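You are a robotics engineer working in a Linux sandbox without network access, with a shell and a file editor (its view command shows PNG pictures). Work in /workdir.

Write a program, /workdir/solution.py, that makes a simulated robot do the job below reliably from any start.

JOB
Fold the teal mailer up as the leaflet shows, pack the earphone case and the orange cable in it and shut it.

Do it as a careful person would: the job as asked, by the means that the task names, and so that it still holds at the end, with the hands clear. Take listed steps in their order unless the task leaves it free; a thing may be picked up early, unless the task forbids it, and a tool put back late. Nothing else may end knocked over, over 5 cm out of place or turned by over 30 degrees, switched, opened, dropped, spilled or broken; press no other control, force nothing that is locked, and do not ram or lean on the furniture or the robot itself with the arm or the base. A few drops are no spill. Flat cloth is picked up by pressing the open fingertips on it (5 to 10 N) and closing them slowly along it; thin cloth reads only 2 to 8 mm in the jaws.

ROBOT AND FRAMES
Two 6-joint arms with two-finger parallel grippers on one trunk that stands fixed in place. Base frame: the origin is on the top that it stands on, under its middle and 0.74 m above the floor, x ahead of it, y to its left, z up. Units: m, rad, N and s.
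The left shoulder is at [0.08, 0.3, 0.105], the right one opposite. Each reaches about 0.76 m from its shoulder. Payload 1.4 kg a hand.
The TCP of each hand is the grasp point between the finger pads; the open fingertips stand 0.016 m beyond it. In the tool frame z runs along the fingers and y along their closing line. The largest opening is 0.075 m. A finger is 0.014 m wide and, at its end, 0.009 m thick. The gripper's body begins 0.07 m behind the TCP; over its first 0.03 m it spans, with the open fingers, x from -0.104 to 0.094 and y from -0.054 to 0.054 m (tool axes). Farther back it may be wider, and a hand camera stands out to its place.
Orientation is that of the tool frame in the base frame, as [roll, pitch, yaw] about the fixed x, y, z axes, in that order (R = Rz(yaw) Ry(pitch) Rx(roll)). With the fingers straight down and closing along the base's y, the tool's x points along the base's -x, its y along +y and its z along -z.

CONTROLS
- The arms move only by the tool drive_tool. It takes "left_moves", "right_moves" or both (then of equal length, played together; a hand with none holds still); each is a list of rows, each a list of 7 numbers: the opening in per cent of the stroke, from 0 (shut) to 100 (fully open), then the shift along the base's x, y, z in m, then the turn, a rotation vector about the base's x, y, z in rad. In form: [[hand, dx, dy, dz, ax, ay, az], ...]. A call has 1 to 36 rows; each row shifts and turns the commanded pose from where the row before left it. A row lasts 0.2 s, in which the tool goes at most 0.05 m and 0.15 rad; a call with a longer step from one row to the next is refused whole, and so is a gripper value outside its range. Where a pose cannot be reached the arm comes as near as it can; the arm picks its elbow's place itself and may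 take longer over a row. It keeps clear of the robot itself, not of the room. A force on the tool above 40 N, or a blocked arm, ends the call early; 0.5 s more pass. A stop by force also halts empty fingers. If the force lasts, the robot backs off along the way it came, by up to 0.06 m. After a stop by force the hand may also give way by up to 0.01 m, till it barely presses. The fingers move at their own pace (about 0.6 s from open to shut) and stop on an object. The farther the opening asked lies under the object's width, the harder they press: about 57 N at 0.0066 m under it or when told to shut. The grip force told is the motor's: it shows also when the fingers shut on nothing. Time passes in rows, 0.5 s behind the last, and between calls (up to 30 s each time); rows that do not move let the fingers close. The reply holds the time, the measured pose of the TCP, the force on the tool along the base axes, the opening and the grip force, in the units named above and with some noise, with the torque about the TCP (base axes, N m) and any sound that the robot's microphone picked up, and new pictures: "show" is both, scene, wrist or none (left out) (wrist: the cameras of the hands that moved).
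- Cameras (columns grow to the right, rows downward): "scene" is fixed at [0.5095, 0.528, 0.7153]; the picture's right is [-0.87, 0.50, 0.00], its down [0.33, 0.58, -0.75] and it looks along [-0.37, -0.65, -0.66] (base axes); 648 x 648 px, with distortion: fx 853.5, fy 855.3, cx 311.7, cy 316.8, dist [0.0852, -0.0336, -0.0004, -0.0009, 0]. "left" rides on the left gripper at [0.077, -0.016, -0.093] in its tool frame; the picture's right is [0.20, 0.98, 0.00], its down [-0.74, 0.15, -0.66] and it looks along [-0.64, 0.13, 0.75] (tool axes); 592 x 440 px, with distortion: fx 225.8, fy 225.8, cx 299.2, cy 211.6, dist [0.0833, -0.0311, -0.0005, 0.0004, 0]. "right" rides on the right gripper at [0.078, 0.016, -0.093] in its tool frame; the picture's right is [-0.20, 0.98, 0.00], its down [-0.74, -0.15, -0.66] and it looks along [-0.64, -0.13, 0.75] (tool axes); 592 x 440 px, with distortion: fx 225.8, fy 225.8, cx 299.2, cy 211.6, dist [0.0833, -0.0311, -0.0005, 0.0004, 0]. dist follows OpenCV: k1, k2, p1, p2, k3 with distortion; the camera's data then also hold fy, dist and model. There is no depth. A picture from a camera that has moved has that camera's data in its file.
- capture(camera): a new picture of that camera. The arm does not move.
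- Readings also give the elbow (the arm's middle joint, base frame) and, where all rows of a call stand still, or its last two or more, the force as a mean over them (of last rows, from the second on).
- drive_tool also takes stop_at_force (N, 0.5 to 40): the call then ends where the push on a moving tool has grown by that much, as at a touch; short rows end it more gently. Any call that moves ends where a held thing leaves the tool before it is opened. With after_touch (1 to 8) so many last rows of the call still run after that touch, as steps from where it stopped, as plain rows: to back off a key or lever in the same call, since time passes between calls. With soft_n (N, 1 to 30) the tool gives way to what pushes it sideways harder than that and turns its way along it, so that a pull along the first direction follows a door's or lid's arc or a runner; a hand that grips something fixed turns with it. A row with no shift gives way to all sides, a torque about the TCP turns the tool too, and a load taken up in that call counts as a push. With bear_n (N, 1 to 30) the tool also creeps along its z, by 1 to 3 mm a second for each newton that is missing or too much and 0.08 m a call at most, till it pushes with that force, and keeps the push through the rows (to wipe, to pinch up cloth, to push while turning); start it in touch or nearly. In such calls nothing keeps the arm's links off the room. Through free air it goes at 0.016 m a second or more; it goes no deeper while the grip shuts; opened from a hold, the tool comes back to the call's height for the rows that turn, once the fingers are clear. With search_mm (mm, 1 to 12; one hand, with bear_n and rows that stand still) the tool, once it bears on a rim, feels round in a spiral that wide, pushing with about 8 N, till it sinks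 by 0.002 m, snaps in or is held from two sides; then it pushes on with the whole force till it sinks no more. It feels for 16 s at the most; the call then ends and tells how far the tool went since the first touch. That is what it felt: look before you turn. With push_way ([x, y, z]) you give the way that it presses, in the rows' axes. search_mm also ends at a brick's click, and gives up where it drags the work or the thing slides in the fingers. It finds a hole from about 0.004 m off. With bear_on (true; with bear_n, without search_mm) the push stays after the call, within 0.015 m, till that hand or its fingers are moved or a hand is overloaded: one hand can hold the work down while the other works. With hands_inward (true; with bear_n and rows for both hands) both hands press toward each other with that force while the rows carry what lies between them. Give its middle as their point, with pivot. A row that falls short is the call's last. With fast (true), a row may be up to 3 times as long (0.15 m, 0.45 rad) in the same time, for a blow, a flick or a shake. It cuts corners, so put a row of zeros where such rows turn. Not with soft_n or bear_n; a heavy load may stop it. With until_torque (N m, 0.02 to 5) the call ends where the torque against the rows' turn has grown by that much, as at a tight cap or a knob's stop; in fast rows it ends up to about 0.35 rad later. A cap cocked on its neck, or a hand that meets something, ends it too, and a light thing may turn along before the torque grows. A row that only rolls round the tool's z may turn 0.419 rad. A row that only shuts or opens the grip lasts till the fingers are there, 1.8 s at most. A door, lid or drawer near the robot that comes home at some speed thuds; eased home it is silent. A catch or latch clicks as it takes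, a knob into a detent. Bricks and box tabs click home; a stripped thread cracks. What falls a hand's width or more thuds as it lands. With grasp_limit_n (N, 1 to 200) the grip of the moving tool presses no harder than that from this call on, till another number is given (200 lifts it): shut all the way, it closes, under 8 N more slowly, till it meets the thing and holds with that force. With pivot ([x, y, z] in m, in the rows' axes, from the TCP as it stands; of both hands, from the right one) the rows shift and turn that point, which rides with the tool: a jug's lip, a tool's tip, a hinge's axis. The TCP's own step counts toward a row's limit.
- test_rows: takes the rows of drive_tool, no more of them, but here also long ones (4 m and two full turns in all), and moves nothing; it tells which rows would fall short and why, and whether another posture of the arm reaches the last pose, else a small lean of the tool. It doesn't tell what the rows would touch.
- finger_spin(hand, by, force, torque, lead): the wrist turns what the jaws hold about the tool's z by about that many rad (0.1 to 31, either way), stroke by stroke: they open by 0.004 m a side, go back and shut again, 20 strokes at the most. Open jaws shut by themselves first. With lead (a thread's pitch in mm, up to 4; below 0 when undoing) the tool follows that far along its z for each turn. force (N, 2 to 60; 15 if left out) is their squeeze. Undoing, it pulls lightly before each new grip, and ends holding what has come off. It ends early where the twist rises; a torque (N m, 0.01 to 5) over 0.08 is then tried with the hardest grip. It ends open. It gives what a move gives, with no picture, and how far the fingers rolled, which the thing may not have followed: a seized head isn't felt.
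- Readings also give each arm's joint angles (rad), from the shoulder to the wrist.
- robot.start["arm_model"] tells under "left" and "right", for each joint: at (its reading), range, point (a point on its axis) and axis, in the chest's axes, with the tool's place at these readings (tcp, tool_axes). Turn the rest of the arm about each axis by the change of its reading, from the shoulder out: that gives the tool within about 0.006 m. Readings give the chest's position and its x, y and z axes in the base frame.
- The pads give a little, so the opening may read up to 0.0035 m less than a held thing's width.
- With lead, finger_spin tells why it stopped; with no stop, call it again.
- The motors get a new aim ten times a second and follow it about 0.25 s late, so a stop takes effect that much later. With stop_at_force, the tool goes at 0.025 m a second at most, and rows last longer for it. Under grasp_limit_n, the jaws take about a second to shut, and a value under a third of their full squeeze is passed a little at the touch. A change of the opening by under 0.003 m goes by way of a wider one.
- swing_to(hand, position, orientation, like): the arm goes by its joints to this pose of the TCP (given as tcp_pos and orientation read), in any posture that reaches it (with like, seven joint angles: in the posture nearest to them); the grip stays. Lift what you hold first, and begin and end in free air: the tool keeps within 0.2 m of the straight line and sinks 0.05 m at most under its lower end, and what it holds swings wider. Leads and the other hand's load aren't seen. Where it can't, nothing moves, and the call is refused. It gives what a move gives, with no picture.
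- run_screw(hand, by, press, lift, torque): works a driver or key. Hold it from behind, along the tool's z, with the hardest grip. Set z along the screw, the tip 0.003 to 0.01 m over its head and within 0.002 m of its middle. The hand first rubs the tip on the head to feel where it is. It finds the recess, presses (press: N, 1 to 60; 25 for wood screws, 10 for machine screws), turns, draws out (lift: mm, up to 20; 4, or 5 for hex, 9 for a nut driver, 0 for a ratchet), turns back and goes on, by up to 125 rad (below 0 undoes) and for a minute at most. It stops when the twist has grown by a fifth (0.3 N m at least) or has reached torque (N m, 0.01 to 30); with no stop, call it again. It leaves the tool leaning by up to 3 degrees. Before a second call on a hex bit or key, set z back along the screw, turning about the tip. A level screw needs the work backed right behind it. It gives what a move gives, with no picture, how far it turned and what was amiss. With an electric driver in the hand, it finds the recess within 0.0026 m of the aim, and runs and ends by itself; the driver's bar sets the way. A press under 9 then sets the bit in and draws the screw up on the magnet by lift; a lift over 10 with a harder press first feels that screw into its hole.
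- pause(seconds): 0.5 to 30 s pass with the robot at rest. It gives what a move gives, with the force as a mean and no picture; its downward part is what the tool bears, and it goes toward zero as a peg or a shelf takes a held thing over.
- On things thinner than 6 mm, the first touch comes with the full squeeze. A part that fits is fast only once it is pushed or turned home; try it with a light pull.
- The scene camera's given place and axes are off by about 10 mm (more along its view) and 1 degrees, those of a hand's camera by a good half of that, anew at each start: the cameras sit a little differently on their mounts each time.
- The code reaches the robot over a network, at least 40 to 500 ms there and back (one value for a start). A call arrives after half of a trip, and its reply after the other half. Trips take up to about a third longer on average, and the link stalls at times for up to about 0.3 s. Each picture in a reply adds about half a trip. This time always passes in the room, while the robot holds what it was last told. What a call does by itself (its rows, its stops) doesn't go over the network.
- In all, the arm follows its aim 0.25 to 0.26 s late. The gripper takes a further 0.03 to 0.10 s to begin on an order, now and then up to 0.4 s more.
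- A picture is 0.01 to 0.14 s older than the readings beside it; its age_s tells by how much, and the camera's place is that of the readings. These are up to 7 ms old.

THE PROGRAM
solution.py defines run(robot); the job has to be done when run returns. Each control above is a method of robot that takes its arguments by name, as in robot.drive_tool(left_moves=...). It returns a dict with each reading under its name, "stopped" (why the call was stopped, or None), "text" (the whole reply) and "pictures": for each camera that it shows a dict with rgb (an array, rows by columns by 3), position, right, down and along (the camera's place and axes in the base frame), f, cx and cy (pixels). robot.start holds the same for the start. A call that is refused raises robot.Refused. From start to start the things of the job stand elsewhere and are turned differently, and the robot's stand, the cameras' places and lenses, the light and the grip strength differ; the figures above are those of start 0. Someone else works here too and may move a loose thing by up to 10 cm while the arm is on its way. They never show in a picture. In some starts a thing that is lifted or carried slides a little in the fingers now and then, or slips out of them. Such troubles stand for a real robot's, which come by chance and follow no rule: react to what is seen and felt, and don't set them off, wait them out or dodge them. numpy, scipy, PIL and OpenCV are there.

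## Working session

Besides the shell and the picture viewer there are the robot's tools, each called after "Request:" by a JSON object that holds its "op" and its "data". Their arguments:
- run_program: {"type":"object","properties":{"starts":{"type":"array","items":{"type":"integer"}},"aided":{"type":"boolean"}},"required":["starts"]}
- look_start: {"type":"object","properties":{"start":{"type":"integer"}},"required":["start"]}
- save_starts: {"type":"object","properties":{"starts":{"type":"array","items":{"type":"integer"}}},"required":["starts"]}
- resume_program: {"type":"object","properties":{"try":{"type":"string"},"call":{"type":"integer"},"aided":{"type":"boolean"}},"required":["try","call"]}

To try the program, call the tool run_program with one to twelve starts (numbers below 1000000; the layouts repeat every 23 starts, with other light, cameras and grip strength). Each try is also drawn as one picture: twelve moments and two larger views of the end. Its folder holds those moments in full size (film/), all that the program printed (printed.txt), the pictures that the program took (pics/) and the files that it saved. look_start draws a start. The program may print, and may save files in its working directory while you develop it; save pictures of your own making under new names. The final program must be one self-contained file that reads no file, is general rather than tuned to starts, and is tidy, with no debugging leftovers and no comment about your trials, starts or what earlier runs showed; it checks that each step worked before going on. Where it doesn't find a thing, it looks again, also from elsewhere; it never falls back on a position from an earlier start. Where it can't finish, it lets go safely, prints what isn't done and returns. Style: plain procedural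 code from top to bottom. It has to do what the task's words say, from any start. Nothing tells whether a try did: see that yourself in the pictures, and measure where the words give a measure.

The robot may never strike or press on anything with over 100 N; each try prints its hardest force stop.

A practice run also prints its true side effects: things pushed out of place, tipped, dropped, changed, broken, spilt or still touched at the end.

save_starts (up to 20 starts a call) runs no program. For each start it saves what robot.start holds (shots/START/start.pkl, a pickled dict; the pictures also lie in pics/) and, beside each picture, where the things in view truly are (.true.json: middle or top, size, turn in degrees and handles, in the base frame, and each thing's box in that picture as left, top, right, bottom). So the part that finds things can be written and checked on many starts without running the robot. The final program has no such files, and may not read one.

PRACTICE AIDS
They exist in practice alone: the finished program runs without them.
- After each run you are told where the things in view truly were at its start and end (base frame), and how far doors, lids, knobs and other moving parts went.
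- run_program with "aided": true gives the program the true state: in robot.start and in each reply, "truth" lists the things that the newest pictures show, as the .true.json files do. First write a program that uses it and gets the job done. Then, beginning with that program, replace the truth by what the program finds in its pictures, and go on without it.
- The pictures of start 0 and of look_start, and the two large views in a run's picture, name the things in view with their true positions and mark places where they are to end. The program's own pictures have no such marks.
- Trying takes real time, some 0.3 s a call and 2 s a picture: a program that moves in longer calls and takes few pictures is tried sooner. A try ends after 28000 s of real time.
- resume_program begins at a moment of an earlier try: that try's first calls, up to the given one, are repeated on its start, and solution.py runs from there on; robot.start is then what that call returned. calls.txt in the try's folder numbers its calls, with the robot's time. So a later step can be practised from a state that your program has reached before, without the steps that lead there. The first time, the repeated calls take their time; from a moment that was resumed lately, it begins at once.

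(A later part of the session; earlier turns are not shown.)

```bash
cd /workdir && cat src/d_steps.py
```

```text
# ---------------------------------------------------------------- poses and moves that the steps share

def both(pose, *args):
    return pose(1, *args) | pose(-1, *args)


def watch(s):
    return at(s, (22, 172, 125), lean(90, 15, -90), OPEN)


def aside(s):
    return goal(s, (260, s * max(290, 260 + s * S['place'][1]), 140), lean(90 * s, 5, -70 * s), OPEN)


def ready(s, width=0):
    return at(s, (0, 200, 100), lean(90, 45, -50), width)


def along_wall(s, point, tilt, pitch, gap, width=None, push=(0, 0, 0)):
    """Jaws across a side wall; the inner pad's tip goes to the point while they are gap apart."""
    return at(s, point, turn(X, -tilt) @ turn(Y, pitch) @ DOWN, gap if width is None else width, -gap / 2, push)


def sideways(s, point, width, pad=0, roll=0, tilt=61, toward=90, push=(0, 0, 0)):
    """The hand comes from the side with its jaws along u."""
    return at(s, point, turn(Y, roll) @ lean(toward, tilt, toward - 180), width, pad, push)


def spring(stiffness, degrees, arm):
    """The force that holds a crease of this stiffness (N m per rad) at an angle, at this arm."""
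    return 1000 * stiffness * np.radians(0.46 * degrees + 5) * np.clip(degrees / 20, 0, 1) / arm


def press_down(pose, force, above=25):
    """Hold the card to the table; pose(z, force) gives the hand."""
    move(pose(above), slow(pose(2), 8), slow(pose(2, force), 8))


def push_home(s, step):
    """Push ever harder, until the fingertips have come to the step's goal."""
    pose, width, push = step[s]
    for share in (0.4, 0.7, 1, 1.3, 1.6):
        move(step | {s: (pose, width, share * push)}, speed=12)
        if (pose[:3, 3] - fingertips(s)[:3, 3]) @ push < 2 * np.linalg.norm(push):
            break


def shutting(pose):
    """Steps that shut the jaws gently; pose(width) gives the hand."""
    return [lasting(pose(34), 2)] + [pose(width) for width in (27, 21, 16, 11, 7, 4, 0, 0)]


def carry(target, hands, parts=5):
    """Slide the mailer to a new place; hands() gives the poses that hold it."""
    start, steps = S['place'], []
    for share in np.arange(1, parts + 1) / parts:
        S['place'] = start + share * (np.array(target) - start)
        steps.append(hands())
    move(*steps, speed=10)


def working_place(y=0, yaw=0, x=305):
    return np.array([min(x, S['edge'] - 18), y, yaw])


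def in_mailer(point):
    return carried(np.linalg.inv(mailer_frame(S['place'])), point)


def front_grip(s, width=0, z=22, v=None, u=57.5, force=0, against=0):
    return at(s, (u, S['hold'] if v is None else v, z), lean(82, 37, -90), width, push=(-against, 0, -force))


def check_unmoved():
    last = S['place']
    look()
    require(np.abs(S['place'] - last).max() < 15, 'the mailer has been moved')


def grip_front(s):
    """Take the front wall in the jaws, and bring the mailer back if it lies far out of the way."""
    S['hold'] = 45
    move(front_grip(s, OPEN, 115, 160), front_grip(s, OPEN, 95, 90), front_grip(s, OPEN, 85))
    check_unmoved()
    move(slow(front_grip(s, OPEN), 20), *shutting(lambda width: front_grip(s, width)))
    look(front=86)
    u, v, z = in_mailer(fingertips(s)[:3, 3])
    require(read_width(s) > 1.2 and abs(u - 60) < 12 and z < 40, 'the front wall is not in the jaws')
    S['hold'] = s * v
    if (np.abs(S['place'] - working_place()) > (80, 65, 25)).any():
        move(aside(-s))
        carry(working_place(), lambda: front_grip(s))
        move(watch(-s))
        look()


def release_front(s):
    move(slow(front_grip(s), 12), *[front_grip(s, width) for width in (8, 15, 22, 30)],
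         front_grip(s, 30, 90), front_grip(s, 30, 100, 130, 40))


def withdraw():
    """Let go, draw the hands back along their fingers and bring them aside."""
    def back(s, far, up):
        pose = poses[s]
        return goal(s, pose[:3, 3] - far * pose[:3, 2] + up * Z, pose[:3, :3], min(OPEN, widths[s] + 25))

    def outward(s):
        u, v, z = in_mailer(fingertips(s)[:3, 3])
        return at(s, (np.clip(u, -60, 40), max(s * v, 210), max(z, 110)), lean(90, 40, -60), min(OPEN, widths[s] + 25))

    for s in (1, -1):
        take_stock(s)
    poses, widths = {s: fingertips(s) for s in (1, -1)}, {s: read_width(s) for s in (1, -1)}
    busy = [s for s in (1, -1) if np.abs(in_mailer(poses[s][:3, 3])[1]) < 240 or poses[s][2, 3] < 60]
    for s in sorted(busy, key=lambda s: 1.2 < widths[s] < 8):  # a hand that holds the card lets go last
        with suppress(Trouble):
            move(lasting(back(s, 0, 0), 4), back(s, 40, 3), back(s, 65, 25), speed=15, grasp_limit_n=200)
    for s in busy:
        with suppress(Trouble):
            move(outward(s), speed=25)
    move(both(aside), speed=25)


# ---------------------------------------------------------------- getting ready

def calibrate(postures, views):
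    """Learn the errors of the joints and cameras from views of the flat blank."""
    for posture in postures:
        move(posture)
        views = views + take(1, -1)
    known = {key: S[key] for key in ('errors', 'certainty')}
    S['angles'] = np.zeros(len(KEYS))
    search(views[:3], S['place'], (15, 15, 6), (15, 15, 6))
    if fit(views, np.zeros(len(KEYS)), (45, 35, 25, 18, 12, 8, 5, 4, 4), learn=True) < 0.8:
        S.update(known)
        raise Trouble('the views of the flat mailer do not agree')
    S['edge_views'] += views
    front, left = (table_edge(S['edge_views'], axis) for axis in (0, 1))
    require(front < 500, "the table's front edge is not in sight")
    S.update({'edge': front, 'left edge': left})
    S['views'] = views
    for s in (1, -1):
        take_stock(s)


def find_blank():
    S.update(place=np.array([250., 0, 0]), edge_views=[])
    move(both(lambda s: at(s, (0, 290, 150), lean(90, 5, -80), OPEN)))
    views = take(1, -1, 0)
    search(views, (220, -40, 0), (120, 220, 56), (20, 20, 8))
    found = S['place']
    S['place'] = np.array([max(found[0], 250), np.clip(found[1], -130, 100), 0])
    postures = [both(lambda s: at(s, (0, 160, 110), lean(90, 10, -70), OPEN)),
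                both(lambda s: at(s, (10, 150, 90), lean(90, 35, -40), OPEN)),
                both(lambda s: at(s, (-10, 110, 100), DOWN, OPEN))]
    S['place'] = found
    calibrate(postures, views)


def peer(s, width=OPEN):
    """A pose from which the hand's camera sees into the box."""
    return at(s, (4, 25, 90), lean(90, 0, -90), width)


def find(thing):
    """Where the thing lies; the hands look round for it if need be."""
    def far(x, y):
        return [both(lambda s: goal(s, (x, s * y, 140), lean(90 * s, 5, -70 * s), OPEN))]

    tour = [far(260, 290), far(260, 420), far(300, 500), far(270, 220)]
    if len(S['latched']) == 2:
        tour.append([watch(1), peer(1)])
    while (seen := spot(thing, S['views'])) is None or seen[3] < 0.4:
        require(tour, f'the {thing} is not in sight')
        move(*tour.pop(0))
        S['views'] = take(1, -1, 0)
    return seen


def reachable(s, steps):
    """Whether the hand can take these poses without meeting its limits or the robot."""
    rows, q, last = [], S['posture'][s], S['sent'][s]
    for step in steps:
        pose = step[s][0]
        q = inverse(s, pose, q)
        tips, asked = forward(s, q)[0], command(s, q, np.zeros(3))
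        if np.linalg.norm(tips[:3, 3] - pose[:3, 3]) > 2 or np.linalg.norm(turn_between(tips, pose)) > 0.05:
            return False
        rows.append([100., *map(float, (asked[:3, 3] - last[:3, 3]) / 1000), *map(float, turn_between(last, asked))])
        last = asked
    return 'every row is in reach' in S['robot'].test_rows(**{NAME[s] + '_moves': rows})['text']


def over(s, place, rotation, z, width=OPEN):
    """The hand at height z over a thing, on a way in that leans half as much as the fingers."""
    way = Z - rotation[:, 2]
    return goal(s, np.r_[place[:2], 10] + (z - 10) * way / way[2], rotation, width)


def choose_grip(s, seen, grips):
    """The first of the grips, at the least tilt, that the hand can take with room to spare. A grip
    is (the hand's turn against the thing's length, the yaw that the hand should be near)."""
    to_base = S['arm'][s]['points'][0, :2] - seen[:2]
    nearer = seen[:2] + 14 * to_base / np.linalg.norm(to_base)
    for against, near in grips:
        yaw = (seen[2] + against - near + 90) % 180 - 90 + near
        for rotation in (lean(yaw, tilt, yaw) for tilt in (0, 12, 25, 38)):
            if reachable(s, [over(s, seen, rotation, z) for z in (70, 35, 4)] + [over(s, nearer, rotation, 2)]):
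                return against, rotation
    raise Trouble('no grip is in reach')


def pick_up(thing, s, grips):
    """Take the thing with hand s; returns where it lay, the grip's turn and the hand's rotation."""
    seen = find(thing)
    for _ in range(4):
        against, rotation = choose_grip(s, seen, grips)
        move(over(s, seen, rotation, 70))
        last, S['views'] = seen, take(s)
        seen = find(thing)
        if np.hypot(*(seen - last)[:2]) < 6 and abs((seen[2] - last[2] + 90) % 180 - 90) < 8:
            break
    else:
        raise Trouble(f'the {thing} does not lie still')
    move(over(s, seen, rotation, 30), slow(over(s, seen, rotation, 4), 10))
    move(lasting(over(s, seen, rotation, 4, 0), 5), grasp_limit_n=30)
    move(over(s, seen, rotation, 70, 0), speed=20)
    check_hold(thing, s)
    return seen, against, rotation


def holds(thing, s):
    return read_width(s) > 0.35 * SIZES[thing][1]


def check_hold(thing, s):
    require(holds(thing, s), f'the {thing} is not in the hand')


def put_down(s, place, rotation):
    move(over(s, place, rotation, 70, 0), over(s, place, rotation, 20, 0), slow(over(s, place, rotation, 3, 0), 8), speed=30)
    move(lasting(over(s, place, rotation, 3), 4), slow(over(s, place, rotation, 70), 20), grasp_limit_n=200)


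def park_case():
    """Set the case down where the mailer does not pass and the left hand can take it later."""
    def parked(x, y, yaw, _):
        return y < 0 or (x > 190 and y > 275 and abs(yaw % 180 - 90) < 30)

    if parked(*find('earphone case')):
        return
    _, against, rotation = pick_up('earphone case', 1, [(0, -60), (90, 0)])
    heading = np.degrees(np.arctan2(-rotation[1, 0], -rotation[0, 0]))
    put_down(1, (228, 305), turn(Z, against - 80 - heading) @ rotation)
    S['views'] = take(1)
    require(parked(*find('earphone case')), "the earphone case lies in the mailer's way")


def drag(route):
    """Take the blank by the rims of its front ears and slide it from place to place."""
    def beside(v, z):
        return both(lambda s: at(s, (82, v, z), tilts[s]))

    def skimming(s, v):
        """The finger barely touches the table, and dips once it is past the edge."""
        past = carried(mailer_frame(S['place']), np.array([82., s * v, 0]))[0] - S['edge']
        return at(s, (82, v, max(floors[s] - np.interp(past, (38, 54), (2.5, 7)), -12)), tilts[s])

    def clear_of_shoulder(s):
        u, v = [82, 168] - in_mailer(S['arm'][s]['points'][0])[:2] * [1, s]
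        return lean(np.degrees(np.arctan2(v, u)), np.interp(np.hypot(u, v), (130, 190, 420, 500), (25, 0, 0, -18)), 0)

    for _ in range(4):
        last, tilts = S['place'], {s: clear_of_shoulder(s) for s in (1, -1)}
        move(beside(168, 70))
        look()
        if np.abs(S['place'] - last).max() < 10:
            break
    move(beside(168, 25), slow(beside(168, -12), 8))
    floors = {s: fingertips(s)[2, 3] for s in (1, -1)}
    move(beside(168, 4), both(skimming, 160), both(skimming, 132), speed=8)
    if abs(np.linalg.norm((fingertips(1) - fingertips(-1))[:3, 3]) - 298) < 14:
        for target in route:
            carry(target + 0.04 * (target - S['place']) * X, lambda: both(skimming, 132))
    move(both(skimming, 170), beside(170, 70), speed=20)
    look()


def way_to_edge():
    """The places by which the blank comes to lie with its front wall over the table's edge. On a
    short table the tuck flap has to lie beside the mast's foot, and the side flap to get round the case."""
    x = S['edge']
    return np.array([(x - 17, 32, 0)] if x > 344 else [(x + 12, 32, 0), (x + 12, 138, 0), (x - 12, 138, 0)])


def bring_to(route):
    for _ in range(4):
        if (np.abs(S['place'] - route[-1]) < (6, 14, 3.5)).all():
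            return
        drag(route if S['place'][1] < 110 else route[-1:])
    raise Trouble("the mailer does not come to the table's edge")


def calibrate_at_edge():
    bring_to(way_to_edge()[:1])
    calibrate([both(lambda s: at(s, (-40, 110, 110), DOWN, OPEN)),
               both(lambda s: along_wall(s, (0, 110, 70), 30, 22, 50)),
               both(lambda s: at(s, (-30, 200, 70), lean(90, 50, -30), OPEN)),
               both(lambda s: at(s, (0, 150, 60), lean(90, 37, -90), OPEN)),
               both(ready, OPEN)], S['views'][-3:])
    move(both(watch))


# ---------------------------------------------------------------- the front and back walls

def across_lid(point, tilt, roll, push=(0, 0, 0), toward=90):
    """The right hand, wide open, with the pad of its lower finger at the point."""
    return at(-1, point, lean(toward, tilt, toward - 90 + roll), OPEN, 37, push)


def under_lid(degrees, arm, v, tilt, roll, off, stiffness=0.5):
    point, way = on('back', -56.5 - arm, v, off, back=degrees)
    return across_lid(point, tilt, roll, way * spring(stiffness, degrees, arm))


def beside_lid(degrees):
    """The way by which the right hand comes to the half raised lid."""
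    return [across_lid((-20, 210, 100), 40, 30, toward=92),
            *[under_lid(degrees, 108, v, 66, 0.85 * degrees + 3, 12, 0) for v in (170, 92)]]


def lift_lid():
    """Tip the blank on the table's edge, slip a finger under the lid's wing and lift the lid half way."""
    def lever(z):
        return at(1, (104, 60, z), lean(150, 15, -30))

    def anchor(z, force=0):
        return at(1, (min(8, ledge - 22), 60, z), lean(88, 54, 0), push=(0, 0, -force))

    bring_to(way_to_edge())
    ledge = S['edge'] + 20 - S['place'][0]
    move(lever(70) | ready(-1, OPEN), lever(25) | across_lid((-90, 165, 70), 30, 0),
         across_lid((-160, 155, 35), 62, 10), across_lid((-168, 155, 12), 66, 10))
    move(lever(-0.29 * (104 - ledge)), speed=6)
    move(across_lid((-170, 105, 12), 66, 10), speed=15)
    move(slow(lever(25), 8), anchor(45))
    press_down(anchor, 23)
    move(under_lid(20, 112, 98, 66, 20, 4), under_lid(40, 110, 95, 66, 38, 1), under_lid(62, 108, 92, 66, 55, -2),
         under_lid(85, 105, 90, 66, 68, -5), under_lid(105, 102, 88, 66, 75, -8), under_lid(85, 105, 90, 66, 68, -5, 0.3),
         under_lid(62, 108, 90, 66, 55, -2, 0), *beside_lid(52)[:0:-1], speed=15)
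    move(beside_lid(52)[0], slow(anchor(4), 15), anchor(30), both(ready), both(watch))
    look(back=52)
    require(angle('back') > 35, 'the lid has not come up')


def raise_back():
    """Swing the lid far over, so that the back wall stays up."""
    def anchor(z, force=0):
        return at(1, (14, 112, z), lean(88, 54, 0), push=(0, 0, -force))

    bring_to(way_to_edge())
    way_in = beside_lid(angle('back'))
    move(ready(1) | ready(-1, OPEN), anchor(25) | way_in[0], way_in[1], slow(way_in[2], 20))
    press_down(anchor, 25)
    move(under_lid(62, 108, 84, 66, 55, -2, 0.2), under_lid(85, 105, 80, 66, 68, -5), under_lid(105, 102, 74, 66, 75, -8),
         under_lid(122, 100, 70, 64, 78, -9), under_lid(138, 98, 70, 60, 80, -10), under_lid(152, 98, 70, 56, 80, -10), speed=15)
    move(under_lid(122, 100, 72, 64, 78, -5, 0.2), under_lid(100, 102, 76, 66, 75, -2, 0), under_lid(85, 105, 80, 66, 68, 3, 0),
         *beside_lid(76)[:0:-1], speed=12)
    move(way_in[0], slow(anchor(4), 15), anchor(30), both(ready), both(watch))
    look(back=72)
    require(angle('back') > 60, 'the back wall has not come up')


def raise_front():
    def anchor(z, force=0):
        return at(1, (-15, -15, z), lean(92, 30, -90), push=(0, 0, -force))

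    def fold(degrees, toward, tilt, arm, off, stiffness=0.45):
        point, way = on('front', 56.5 + arm, 35, off, front=degrees)
        return at(-1, point, lean(toward, tilt, np.interp(degrees, (0, 60), (18, 0))), push=way * spring(stiffness, degrees, arm))

    move(at(-1, (100, 150, 70), lean(100, 35, 0)) | at(1, (30, 100, 40), lean(92, 42, -45)),
         at(1, (10, 40, 30), lean(92, 33, -82)), at(-1, (138, 50, 20), lean(88, 62, 18)) | anchor(25))
    press_down(anchor, 19)
    move(at(-1, (136, 35, -28), lean(88, 62, 18)), at(-1, (110, 35, -28), lean(74, 64, 18)), speed=20)
    move(fold(0, 74, 64, 54, 20), fold(30, 75, 64, 52, 12), fold(60, 75, 62, 50, 8), fold(90, 72, 58, 50, 8),
         fold(115, 72, 54, 48, 8), fold(135, 75, 50, 48, 7), fold(155, 77, 48, 50, 6, 0.5), speed=12)
    push_home(-1, fold(164, 77, 48, 50, 4, 0.8))
    wait(10)
    move(fold(135, 80, 47, 48, 9, 0), fold(110, 80, 47, 48, 11, 0), fold(85, 80, 47, 48, 13, 0),
         fold(80, 80, 47, 95, 13, 0), speed=15)
    move(slow(anchor(4), 15), anchor(40), at(1, (0, 60, 85), lean(90, 34, -85)),
         at(1, (0, 150, 95), lean(90, 45, -50)) | at(-1, (20, 200, 100), lean(95, 45, -30)), both(watch))
    look(front=90, front_ear=-20)
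    require(angle('front') > 78, 'the front wall has not come up')


def set_back():
    """Bend the back wall far over by itself, so that it stays upright."""
    def anchor(z, force=0, v=122):
        return at(1, (-2, v, z), lean(90, 54, 0), push=(0, 0, -force))

    def fold(degrees, toward, tilt, off, stiffness=0.45):
        point, way = on('back', -104.5, 60, off, back=degrees)
        return at(-1, point, lean(toward, tilt, -90), push=way * spring(stiffness, degrees, 48))

    move(both(ready), anchor(70, v=150) | at(-1, (-85, 200, 70), lean(125, 58, -70)),
         anchor(25) | at(-1, (-98, 165, 42), lean(148, 62, -90)))
    press_down(anchor, 24)
    move(at(-1, (-98, 60, 42), lean(150, 62, -90)), speed=25)
    move(fold(72, 150, 62, 8, 0), fold(90, 145, 56, 8, 0.1), fold(108, 140, 48, 8, 0.2), fold(125, 135, 38, 7, 0.3),
         fold(140, 130, 30, 6), fold(155, 125, 25, 5, 0.55), fold(172, 122, 22, 5, 0.6), speed=12)
    wait(10)
    move(fold(135, 130, 32, 7, 0), fold(110, 140, 48, 9, 0), fold(85, 145, 56, 11, 0),
         at(-1, (-88, 60, 46), lean(145, 58, -90)), speed=15)
    move(at(-1, (-88, 170, 48), lean(140, 58, -90)), at(-1, (-40, 210, 100), lean(100, 45, -50)), speed=25)
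    move(slow(anchor(4), 15), anchor(30), both(ready), both(watch))
    look(back=95, back_ear=-35, lid=0, front=72)
    require(angle('back') > 84, 'the back wall does not stand upright')


# ---------------------------------------------------------------- the ears

def fold_back_ear(s):
    def fold(degrees, off=8, stiffness=0.08, back=86):
        point, way = on('back ear', -78, 128, off, back=back, back_ear=degrees)
        return at(s, point, lean(90, 55, -10), push=way * spring(stiffness, degrees, 38))

    move(at(s, (-30, 190, 70), lean(90, 50, -30)), at(s, (-80, 168, 40), lean(90, 55, -10)),
         at(s, (-104, 158, 26), lean(90, 55, -10)), at(s, (-106, 124, 23), lean(90, 55, -10)))
    move(fold(-35, 14), fold(-10, 12), fold(25, 11), fold(60), fold(90), fold(115), fold(138), speed=12)
    push_home(s, fold(164, 2, 0.1, 80))
    wait(8)
    move(fold(140, 8, 0), fold(115, 8, 0), fold(90, 14, 0), at(s, (-20, 160, 50), lean(90, 55, -10)), speed=20)


def fold_front_ear(s):
    def finger(point, push=(0, 0, 0)):
        return at(s, point, lean(90, 39, -90), push=push)

    def fold(degrees, off=9, stiffness=0.07):
        point, way = on('front ear', 78.5, 130, off, front=89, front_ear=degrees)
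        return finger(point, way * spring(stiffness, degrees, 40))

    move(at(s, (10, 165, 90), lean(90, 48, -50)), finger((50, 150, 90)), finger((100, 130, 85)), finger((100, 127, 22)))
    move(fold(-10, 12), fold(25), fold(60), fold(90), fold(115), fold(135), speed=12)
    push_home(s, fold(150, 7))
    wait(7)
    move(fold(135, 9, 0), fold(115, 9, 0), fold(90, 14, 0), finger((15, 130, 40)), speed=20)
    move(finger((15, 160, 100)))


def fold_ears(s):
    """Fold in the ears of one side that still stand out, while the other hand holds the front wall."""
    grip_front(-s)
    carry(working_place(yaw=-14 * s), lambda: front_grip(-s) | ready(s))
    look()
    if angle('back_ear', s) < 80:
        fold_back_ear(s)
        move(ready(s))
        look(side=s, back=80, back_ear=95)
    if angle('front_ear', s) < 80:
        fold_front_ear(s)
    release_front(-s)
    move(both(watch))
    look(side=s, back=77, back_ear=95, front_ear=95)
    require(min(angle('back_ear', s), angle('front_ear', s)) >= 80, 'an ear still stands out')


# ---------------------------------------------------------------- the side walls

def flatten_wing(s):
    """Push the lid's wing back out of the side flap's way, while the other hand holds the front wall."""
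    def fold(degrees, off, force=0):
        point, way = on('wing', -176, 118, -CARD - off, back=angle('back'), lid=angle('lid'), wing=degrees)
        return sideways(s, point, 0, push=-force * way)

    bent = angle('wing', s)
    move(sideways(s, (-5, 165, 130), 0), slow(fold(bent, 24), 25), slow(fold(0, 8, 1), 8), slow(fold(-14, 6, 2), 8))
    wait(1)
    move(slow(fold(0, 24), 15), sideways(s, (-5, 185, 125), 0), ready(s))


def make_way(s):
    """The back wall must stand nearly upright, so that its ear fits under the side wall's top,
    and yet the lid's wing must stay behind the rising flap."""
    carry(working_place(18 * s, x=320), lambda: front_grip(-s) | at(s, (0, 220, 100), lean(95, 48, -35)))
    look()
    if s < 0 or angle('wing', s) > 12:  # the lid was lifted by its right wing
        flatten_wing(s)
        look(side=s, wing=2, back=84)
    for _ in range(3):
        if 82 < angle('back') < 90 - 0.5 * angle('lid'):
            return
        grip_lid(s)
        release_lid(s)
        move(ready(s))
        look(back=87)
    raise Trouble("the back wall does not stand so that the side wall can be rolled")


def raise_side(s):
    """Tip the mailer to get a finger under the side flap, stand its outer wall up and bend the rest inward."""
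    def finger(v, z):
        return at(s, (2, v, z), lean(90, 58, 0))

    def tipped(degrees):
        rotation = turn(X, -degrees)
        return at(-s, rotation @ [57.5, S['hold'] - 94.5, 22] + 94.5 * Y, rotation @ lean(82, 37, -90))

    def lift(outer, bend, arm, off, tilt, pitch, force, width=0):
        point, way = on('inner', 0, 163.2 + arm, off, outer=outer, top=0.6 * bend, inner=0.4 * bend)
        return along_wall(s, point, tilt, pitch, width, push=way * force)

    move(finger(245, 50), lasting(slow(finger(245, 15) | tipped(10), 12), 8), slow(finger(198, 15), 12))
    move(lasting(front_grip(-s), 5), front_grip(-s, force=14), speed=8)
    for step in (lift(25, 6, 37, 16, 58, 5, 0), lift(45, 8, 33, 10, 58, 10, 1), lift(65, 10, 34, 7, 60, 14, 1)):
        move(step, speed=12)
        require(np.linalg.norm((fingertips(s) - step[s][0])[:3, 3]) < 13, 'the fingers have caught on the side flap')
    carry(latching_place(s), lambda: lift(65, 10, 34, 7, 60, 14, 1) | front_grip(-s), 8)
    look(side=s, outer=62, top=5, inner=5)
    require(angle('outer', s) > 40, 'the side flap has not come up')
    move(front_grip(-s, force=14) | lift(68, 10, 35, 6, 60, 20, 1),
         *[lift(68 + width / 12, 10, 35 + width / 25, 6, 60, 22, 1, width) for width in np.linspace(5, OPEN, 11)],
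         lift(90, 14, 42, 3, 60, 24, 1.5, OPEN), speed=12)
    move(curl(s, 35, 25, 56, 25, (0, -2, -1), gap=72), curl(s, 55, 42, 48, 26, (0, -2, -2), slack=2),
         curl(s, 72, 55, 40, 28, (0, -1, -3)), speed=12)


def gather_side(s):
    """Stand a side wall up again that has sprung half open."""
    def jaws(v, z):
        return along_wall(s, (-4, v, z), 33, 28, OPEN)

    carry(latching_place(s), lambda: front_grip(-s) | jaws(110, 120), 8)
    look()
    move(jaws(92, 86) | front_grip(-s, force=14), jaws(60, 88), jaws(33, 84), speed=12)


def latching_place(s):
    return working_place(25 * s, 12 * s, 297)


def curl(s, bend, top, tilt, pitch, push, arm=42, u=-4, gap=None, slack=0):
    """The inner pad bends the inner wall, in all by bend, while the outer pad backs the outer wall."""
    point = on('inner', u, 163.2 + arm, outer=90, top=top, inner=bend - top)[0]
    across, slant = 94.8 + slack - point[1], np.radians(tilt)
    if gap is None:
        gap = across / np.cos(slant) if tilt > 0 else across * np.cos(slant) - (65 - point[2]) * np.sin(slant)
    return lasting(along_wall(s, point, tilt, pitch, min(gap, OPEN), push=push), 2)


def latch_side(s):
    """Roll the inner wall down over the ears and squeeze it against the outer one."""
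    def clamp(u, width, force, tilt=-5):
        return along_wall(s, (u, 82 - 0.5 * (tilt + 5), 31), tilt, 20, 14, width, -force * turn(Y, 18) @ Z)

    clicks = S['clicks']
    move(curl(s, 87, 63, 33, 28, (0, -1, -3), u=-6), speed=12)
    release_front(-s)
    move(watch(-s))
    look(side=s, outer=90, top=68, inner=22)
    require(angle('top', s) + angle('inner', s) > 50, 'the side wall has not bent over')
    move(curl(s, 98, 72, 24, 27, (0, 0, -3), 42, -8), curl(s, 112, 88, 14, 25, (0, 0, -3), 40, -11),
         curl(s, 125, 95, 7, 23, (0, 0, -4), 38, -13), curl(s, 140, 100, 2, 21, (0, 0, -4), 37, -14))
    for u in (-15, -19, -23):
        move(curl(s, 152, 100, -2, 20, (0, 0, -4), 36, u), curl(s, 160, 100, -5, 20, (0, 0, -4), 35, u))
        move(*[clamp(u, width, 4) for width in (19, 14, 8, 0, 0, 0)])
        if read_width(s) < 11.5:
            move(lasting(clamp(u, 0, 10, -13), 4))
            move(lasting(clamp(u, 0, 14, -22), 4))
            if S['clicks'] == clicks:
                move(lasting(clamp(u, 0, 20, -12), 5), grasp_limit_n=15)
            move(lasting(clamp(u, 0, 2), 4))
            break
    pose = fingertips(s)
    away = mailer_frame(S['place'])[:3, :3]
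    move(lasting(goal(s, pose[:3, 3], pose[:3, :3], 38), 3),
         goal(s, pose[:3, 3] + away @ [14, 5 * s, 45], turn(away[:, 0], -10 * s) @ pose[:3, :3], 38), speed=15,
         grasp_limit_n=200)
    move(watch(s))
    look(side=s, outer=90, top=78, inner=101)


def press_side(s, clicked):
    """Press on the side wall's top till its tabs have clicked into their slots."""
    def on_top(u, z, force=0):
        return along_wall(s, (u, 87, z), 0, 17, 0, push=(0, 0, -force))

    for n, (u, force) in enumerate(((0, 16), (0, 23), (20, 23), (-12, 23))):
        if n and clicked():
            break
        move(lasting(on_top(u, 80), 4), slow(on_top(u, 68), 10), slow(on_top(u, 66, force), 8))
        low = fingertips(s)[2, 3] < 54
        move(slow(on_top(u, 70), 15), on_top(u, 80))
        require(not low, 'the side wall does not stand')
    move(along_wall(s, (15, 95, 85), 10, 12, 0), watch(s))


def roll_side(s):
    clicks = S.setdefault(('clicks before', s), S['clicks'])
    grip_front(-s)
    make_way(s)
    if angle('top', s) + angle('inner', s) < 50:
        raise_side(s)
    else:
        gather_side(s)
    latch_side(s)
    press_side(s, lambda: S['clicks'] >= clicks + 2)
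    require(S['clicks'] > clicks, "the side wall's tabs have not clicked")
    for name, degrees in (('outer', 90), ('top', 84), ('inner', 95), ('back ear', 90), ('front ear', 90)):
        S['angles'][index(name, s)] = degrees
    S['latched'].add(s)
    look()


def centre():
    grip_front(1)
    carry(working_place(), lambda: front_grip(1) | watch(-1))
    release_front(1)
    move(both(watch))
    look()
```

```bash
cd /workdir && cat src/a_core.py src/y_run.py
```

```text
"""Fold the teal mailer, pack the earphone case and the orange cable in it, and shut it.

Units are mm, degrees and N; only joint angles are in rad. A side s is 1 for the left and
-1 for the right. The mailer's frame has its origin under the middle of the bottom panel,
u toward the front wall, v to the left and z up. Poses are written for the left hand and
mirrored for the right one.
"""
from contextlib import suppress

import cv2
import numpy as np
from scipy.spatial.transform import Rotation

NAME = {1: 'left', -1: 'right', 0: 'scene'}
JOINTS = [0, 1, 3, 4, 5, 6]                      # the six joints among the seven readings
STIFFNESS = np.array([80, 80, 80, 10, 10, 10.])  # of the joints, N m per rad
TIP = 18                                         # from the TCP to the shut fingertips
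OPEN = 75
DOWN = np.diag([-1., 1., -1.])
X, Y, Z = np.eye(3)
S = {}                                           # all that is known of the robot and the work


class Trouble(Exception):
    """A step did not work out."""


def require(condition, otherwise):
    if not condition:
        raise Trouble(otherwise)


# ---------------------------------------------------------------- geometry

def turn(axis, degrees):
    return Rotation.from_rotvec(np.radians(degrees) * np.asarray(axis, float)).as_matrix()


def frame(rotation, origin):
    out = np.eye(4)
    out[:3, :3], out[:3, 3] = rotation, origin
    return out


def carried(frames, points):
    """The points as moved by one 4x4 frame, or each by its own."""
    return np.einsum('...ij,...j->...i', frames[..., :3, :3], points) + frames[..., :3, 3]


def turn_between(a, b):
    return Rotation.from_matrix(b[:3, :3] @ a[:3, :3].T).as_rotvec()


def linkage(points, axes, parents, angles, root=np.eye(4)):
    """The frames of hinged parts at these angles (rad), and the twist of each hinge."""
    frames = np.tile(np.eye(4), (len(axes), 1, 1))
    frames[:, :3, :3] = Rotation.from_rotvec(axes * angles[:, None]).as_matrix()
    frames[:, :3, 3] = points - carried(frames, points)
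    for i, parent in enumerate(parents):
        frames[i] = (frames[parent] if parent >= 0 else root) @ frames[i]
    axes = np.einsum('kij,kj->ki', frames[:, :3, :3], axes)
    return frames, np.c_[np.cross(carried(frames, points), axes), axes]


# ---------------------------------------------------------------- the mailer's blank

def cut_blank():
    """(name, side) -> (parent, hinge point, hinge axis, outline) of each panel, lying flat."""
    def oblong(u0, u1, v0, v1):
        return [(u0, v0), (u1, v0), (u1, v1), (u0, v1)]

    def both_sides(half):
        return half + [(u, -v) for u, v in half[::-1] if v]

    panels = {
        ('bottom', 0): (None, (0, 0), Z, oblong(-56.5, 56.5, -93.3, 93.3)),
        ('front', 0): (('bottom', 0), (56.5, 0), -Y,
                       both_sides([(56.5, 90), (118.7, 90), (118.7, 11), (111, 8), (108, 0)])),
        ('back', 0): (('bottom', 0), (-56.5, 0), Y, oblong(-119.2, -56.5, -90, 90)),
        ('lid', 0): (('back', 0), (-119.2, 0), Y, oblong(-229.1, -119.2, -82, 82)),
        ('tuck', 0): (('lid', 0), (-229.1, 0), Y,
                      both_sides([(-229.1, 77), (-268, 76), (-280, 71), (-285, 58)]))}
    ear = [(58.5, 90), (116, 90), (114.5, 118), (101, 142), (62.5, 142), (58.5, 138)]
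    wing = [(-121, 82), (-124, 95), (-131, 108), (-146, 123), (-168, 135), (-203, 135), (-222, 82)]
    for s in (1, -1):
        for name, parent, hinge, outline in (
                ('front ear', ('front', 0), 90, ear),
                ('back ear', ('back', 0), 90, [(-u, v) for u, v in ear]),
                ('outer', ('bottom', 0), 93.3, oblong(-57, 57, 93.3, 156.3)),
                ('top', ('outer', s), 156.3, oblong(-53.5, 53.5, 156.3, 163.2)),
                ('inner', ('top', s), 163.2, [(-53, 163.2), (53, 163.2), (50, 224), (-50, 224)]),
                ('wing', ('lid', 0), 82, wing)):
            panels[name, s] = (parent, (0, s * hinge), s * X, [(u, s * v) for u, v in outline])
    return panels


CARD = 3.0
PANELS = cut_blank()
KEYS = list(PANELS)
PARENTS = [KEYS.index(p[0]) if p[0] else -1 for p in PANELS.values()]
HINGE_POINTS = np.array([(*p[1], CARD / 2) for p in PANELS.values()])
HINGE_AXES = np.array([p[2] for p in PANELS.values()])


def index(name, s=1):
    return KEYS.index((name, 0) if (name, 0) in PANELS else (name.replace('_', ' '), s))


def mailer_frame(place):
    return frame(turn(Z, place[2]), (place[0], place[1], 0))


def folded(angles, place=(0, 0, 0)):
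    return linkage(HINGE_POINTS, HINGE_AXES, PARENTS, np.radians(angles), mailer_frame(place))


def on(panel, u, v, off=0, **angles):
    """Where the blank's point (u, v), off outside the panel, lies once the creases stand at
    these angles; and the way that folds the panel further."""
    all_angles = np.zeros(len(KEYS))
    for name, angle in angles.items():
        all_angles[index(name)] = angle
    part = folded(all_angles)[0][index(panel)]
    return carried(part, np.array([u, v, -off], float)), part[:3, 2]


# ---------------------------------------------------------------- the arms

def begin(robot):
    S.clear()
    hand = [2.5] * 6 + [3, 3, 5, 0.6, 0.6, 0.6]  # how far its joints and its camera's mount may be off
    S.update(robot=robot, reply=robot.start, arm={}, sent={}, goal={}, posture={}, adrift=set(), clicks=0, latched=set(),
             place=np.array([250., 0, 0]), angles=np.zeros(len(KEYS)), errors={s: np.zeros(12) for s in NAME},
             certainty=np.diag(np.array(hand + hand + [1] * 6 + [10, 10, 20, 1, 1, 1]) ** -2.))
    chest = np.array(robot.start['chest position'])
    for s in (1, -1):
        model = robot.start['arm_model'][NAME[s]]
        axes = np.array(model['axis'])[JOINTS]
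        tool = Rotation.from_matrix(np.array(model['tool_axes']).T).as_matrix()
        S['arm'][s] = dict(at=np.array(model['at'])[JOINTS], limits=np.array(model['range'])[JOINTS],
                           points=1000 * (np.array(model['point'])[JOINTS] + chest),
                           axes=axes / np.linalg.norm(axes, axis=1)[:, None],
                           tips=frame(tool, 1000 * (model['tcp'] + chest) + TIP * tool[:, 2]))
        S['sent'][s] = read_tcp(s)
        take_stock(s)


def call(control, **arguments):
    try:
        S['reply'] = getattr(S['robot'], control)(**arguments)
    except S['robot'].Refused as refusal:
        lose_track((1, -1))
        raise Trouble(f'the robot refused: {refusal}') from None
    S['clicks'] += (S['reply'].get('heard') or '').count('click')


def forward(s, q):
    """The frame of the fingertips at joint angles q, the joints' twists and the links' frames."""
    arm = S['arm'][s]
    links, twists = linkage(arm['points'], arm['axes'], range(-1, 5), q - arm['at'])
    return links[-1] @ arm['tips'], twists, links


def inverse(s, pose, q):
    """Joint angles near q that reach the pose; at a joint's limit the place goes before the turn."""
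    low, high = (S['arm'][s]['limits'] + [0.02, -0.02]).T + joint_errors(s)
    for _ in range(40):
        tips, twists, _ = forward(s, q)
        miss = np.r_[pose[:3, 3] - tips[:3, 3], 40 * turn_between(tips, pose)]
        slopes = np.c_[twists[:, :3] + np.cross(twists[:, 3:], tips[:3, 3]), 40 * twists[:, 3:]]
        for _ in range(2):
            step = np.linalg.solve(slopes @ slopes.T + np.eye(6), slopes @ miss)
            slopes[((q <= low) & (step < 0)) | ((q >= high) & (step > 0))] = 0
        q = np.clip(q + step * min(1, 0.3 / (np.abs(step).max() + 1e-9)), low, high)
        if np.abs(step).max() < 5e-4:
            break
    return q


def joint_errors(s):
    """By how much the joints truly stand beyond their readings, as the cameras have shown."""
    return np.radians(S['errors'][s][:6])


def read_joints(s):
    return np.array(S['reply'][NAME[s] + '_joint angles'])[JOINTS]


def read_tcp(s):
    return frame(Rotation.from_euler('xyz', S['reply'][NAME[s] + '_orientation']).as_matrix(),
                 1000 * np.array(S['reply'][NAME[s] + '_tcp_pos']))


def read_width(s):
    return 1000 * S['reply'][NAME[s] + '_gripper_width']


def fingertips(s):
    return forward(s, read_joints(s) + joint_errors(s))[0]


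def take_stock(s):
    """Make the hand's goal the pose in which it stands."""
    S['posture'][s] = read_joints(s) + joint_errors(s)
    S['goal'][s] = (fingertips(s), min(OPEN, read_width(s)), np.zeros(3))


def lose_track(hands):
    """After a stop, the hands are told to be about where they stand."""
    S['sent'].update({s: read_tcp(s) for s in hands})
    S['adrift'].update(hands)


def command(s, q, force):
    """The TCP pose to ask for so that the soft joints stand at q while the fingertips push."""
    tips, twists, _ = forward(s, q)
    torque = twists @ np.r_[force, np.cross(tips[:3, 3], force)] / 1000
    asked = np.clip(q + torque / STIFFNESS - joint_errors(s), *(S['arm'][s]['limits'] + [0.015, -0.015]).T)
    return forward(s, asked)[0] @ frame(np.eye(3), -TIP * Z)


def blend(a, b, share):
    rotation = Rotation.from_rotvec(share * turn_between(a, b)).as_matrix() @ a[:3, :3]
    return frame(rotation, a[:3, 3] + share * (b[:3, 3] - a[:3, 3]))


def plan(steps, speed):
    """One entry a row: side -> (TCP pose to ask for, opening)."""
    path = []
    for step in steps:
        hands = [s for s in (1, -1) if s in step]
        rows = step.get('rows', 1)
        for s in hands:
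            (a, _, push_a), (b, _, push_b) = S['goal'][s], step[s]
            way = np.linalg.norm(b[:3, 3] - a[:3, 3] + 2.5 * (push_b - push_a))
            rows = max(rows, way / step.get('speed', speed), np.linalg.norm(turn_between(a, b)) / 0.13)
        rows = int(np.ceil(rows))
        for share in np.arange(1, rows + 1) / rows:
            path.append({})
            for s in hands:
                (a, _, push_a), (b, width, push_b) = S['goal'][s], step[s]
                S['posture'][s] = inverse(s, blend(a, b, share), S['posture'][s])
                path[-1][s] = command(s, S['posture'][s], push_a + share * (push_b - push_a)), width
        S['goal'].update({s: step[s] for s in hands})
    return path


def send(path, hands, options):
    """Drive as much of the path as fits into one call; returns the entry that each row serves."""
    rows, serves = {s: [] for s in hands}, []
    for i, entry in enumerate(path):
        shift = {s: np.r_[(entry[s][0][:3, 3] - S['sent'][s][:3, 3]) / 1000,
                          turn_between(S['sent'][s], entry[s][0])] for s in hands}
        longest = 0.048 if i else 0.02
        n = 1 + int(max(max(np.linalg.norm(d[:3]) / longest, np.linalg.norm(d[3:]) / 0.148)
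                        for d in shift.values()))
        if len(serves) + n > 36:
            break
        serves += [i] * n
        for s in hands:
            rows[s] += [[float(entry[s][1]) / OPEN * 100, *map(float, shift[s] / n)]] * n
            S['sent'][s] = entry[s][0]
    require(serves, 'a hand is far from where it should be')
    call('drive_tool', **{NAME[s] + '_moves': rows[s] for s in hands}, **options)
    return serves


def move(*steps, speed=40, **options):
    """Lead the hands through the steps, at most speed mm a row.

    A step maps sides to goals, and may give its own 'speed' or a least number of 'rows'."""
    entry = {s: (S['sent'][s], S['goal'][s][1]) for s in (1, -1)}
    hands = [s for s in (1, -1) if any(s in step for step in steps)]
    path = [entry := entry | row for row in plan(steps, speed)]
    setbacks = 0
    while path:
        serves = send(path, hands, options)
        stopped = S['reply']['stopped']
        short = [line for line in S['reply']['text'].split('\n') if 'out of reach' in line]
        if not stopped and not short:
            path = path[serves[-1] + 1:]
            continue
        hands = [1, -1] if stopped else hands
        lose_track(hands)
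        why = stopped or short[0]
        setbacks += 3 if stopped and 'held thing' not in stopped else 1
        if setbacks > 5:
            for s in hands:
                take_stock(s)
            raise Trouble(why)
        row = int(''.join(c for c in why.split('row ')[1].split()[0] if c.isdigit()))
        path = path[serves[min(row, len(serves)) - 1] + (not stopped):]


def insist(*steps, until=lambda: False):
    """Take the steps one by one, asking each time for what the soft joints have given way."""
    lags = {s: np.zeros(6) for s in (1, -1)}
    for step in steps:
        move({s: (frame(Rotation.from_rotvec(lags[s][3:]).as_matrix() @ pose[:3, :3], pose[:3, 3] + lags[s][:3]), *rest)
              for s, (pose, *rest) in step.items()}, speed=10)
        for s, (pose, _, _) in step.items():
            miss = np.r_[pose[:3, 3] - fingertips(s)[:3, 3], turn_between(fingertips(s), pose)]
            lags[s] = np.clip(lags[s] + 0.7 * miss, *np.outer([-1, 1], [35, 35, 35, 0.2, 0.2, 0.2]))
        if until():
            break


def settle():
    """Find out where the hands that were stopped are told to be: in free air, midway between
    where they come to rest from one side and from the other."""
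    while S['adrift']:
        s, rests = S['adrift'].pop(), []
        pose, width, _ = S['goal'][s]
        for way in (15, -15):
            move(*[goal(s, pose[:3, 3] + shift, pose[:3, :3], width) for shift in (way, 0)], speed=15)
            rests.append(read_tcp(s))
        S['sent'][s] = blend(*rests, 0.5)


def wait(seconds):
    call('pause', seconds=seconds)


def lean(toward, tilt, yaw):
    """Fingers down at this yaw, then tilted so that the wrist goes toward that compass angle."""
    return turn(turn(Z, toward) @ Y, tilt) @ turn(Z, yaw) @ DOWN


def goal(s, point, rotation, width=0):
    """A step that puts the fingertips at a point of the base frame."""
    return {s: (frame(rotation, point), width, np.zeros(3))}


def at(s, point, rotation, width=0, pad=0, push=(0, 0, 0)):
    """A step in the mailer's frame: the spot pad aside from the middle between the fingertips
    goes to the point and pushes there."""
    mirror, mailer = np.diag([1, s, 1, 1]), mailer_frame(S['place'])
    pose = frame(rotation, np.asarray(point) - pad * rotation[:, 1])
    force = (mailer @ mirror)[:3, :3] @ push
    return {s: (mailer @ mirror @ pose @ mirror, float(np.clip(width, 0, OPEN)), force)}


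def slow(step, speed):
    return step | {'speed': speed}


def lasting(step, rows):
    return step | {'rows': rows}


# ---------------------------------------------------------------- the job

JOB = [('finding the mailer', find_blank),
       ('clearing the way', park_case),
       ("laying the mailer at the table's edge", calibrate_at_edge),
       ('lifting the lid', lift_lid),
       ('raising the back wall', raise_back),
       ('raising the front wall', raise_front),
       ('setting the back wall upright', set_back),
       ('folding in the left ears', fold_ears, 1),
       ('folding in the right ears', fold_ears, -1),
       ('rolling the left wall', roll_side, 1),
       ('rolling the right wall', roll_side, -1),
       ('squaring the box', centre),
       ('packing the earphone case', pack, 'earphone case', 13, 32),
       ('packing the orange cable', pack, 'orange cable', -26, 14),
       ('shutting the lid', close_lid)]


def regroup():
    """After a setback: take the hands away and see afresh how things stand."""
    withdraw()
    S['views'] = take(1, -1, 0)
    if 'edge' in S:
        survey(S['views'])
        if S['edge'] - S['place'][0] < 60 or angle('back') > 35:
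            move(both(watch))
            look()


def attempt(words, step, *arguments):
    """Whether the step works out within a few tries."""
    for setbacks in range(5):
        try:
            if setbacks:
                regroup()
            settle()
            step(*arguments)
            return True
        except Trouble as trouble:
            print(f'Trouble in {words}: {trouble}')
    return False


def run(robot):
    begin(robot)
    for number, step in enumerate(JOB):
        if not attempt(*step):
            with suppress(Trouble):
                withdraw()
            print('Not done:', ', '.join(words for words, *_ in JOB[number:]))
            return
    move(both(aside))
    print('The mailer is folded, packed and shut.')
```

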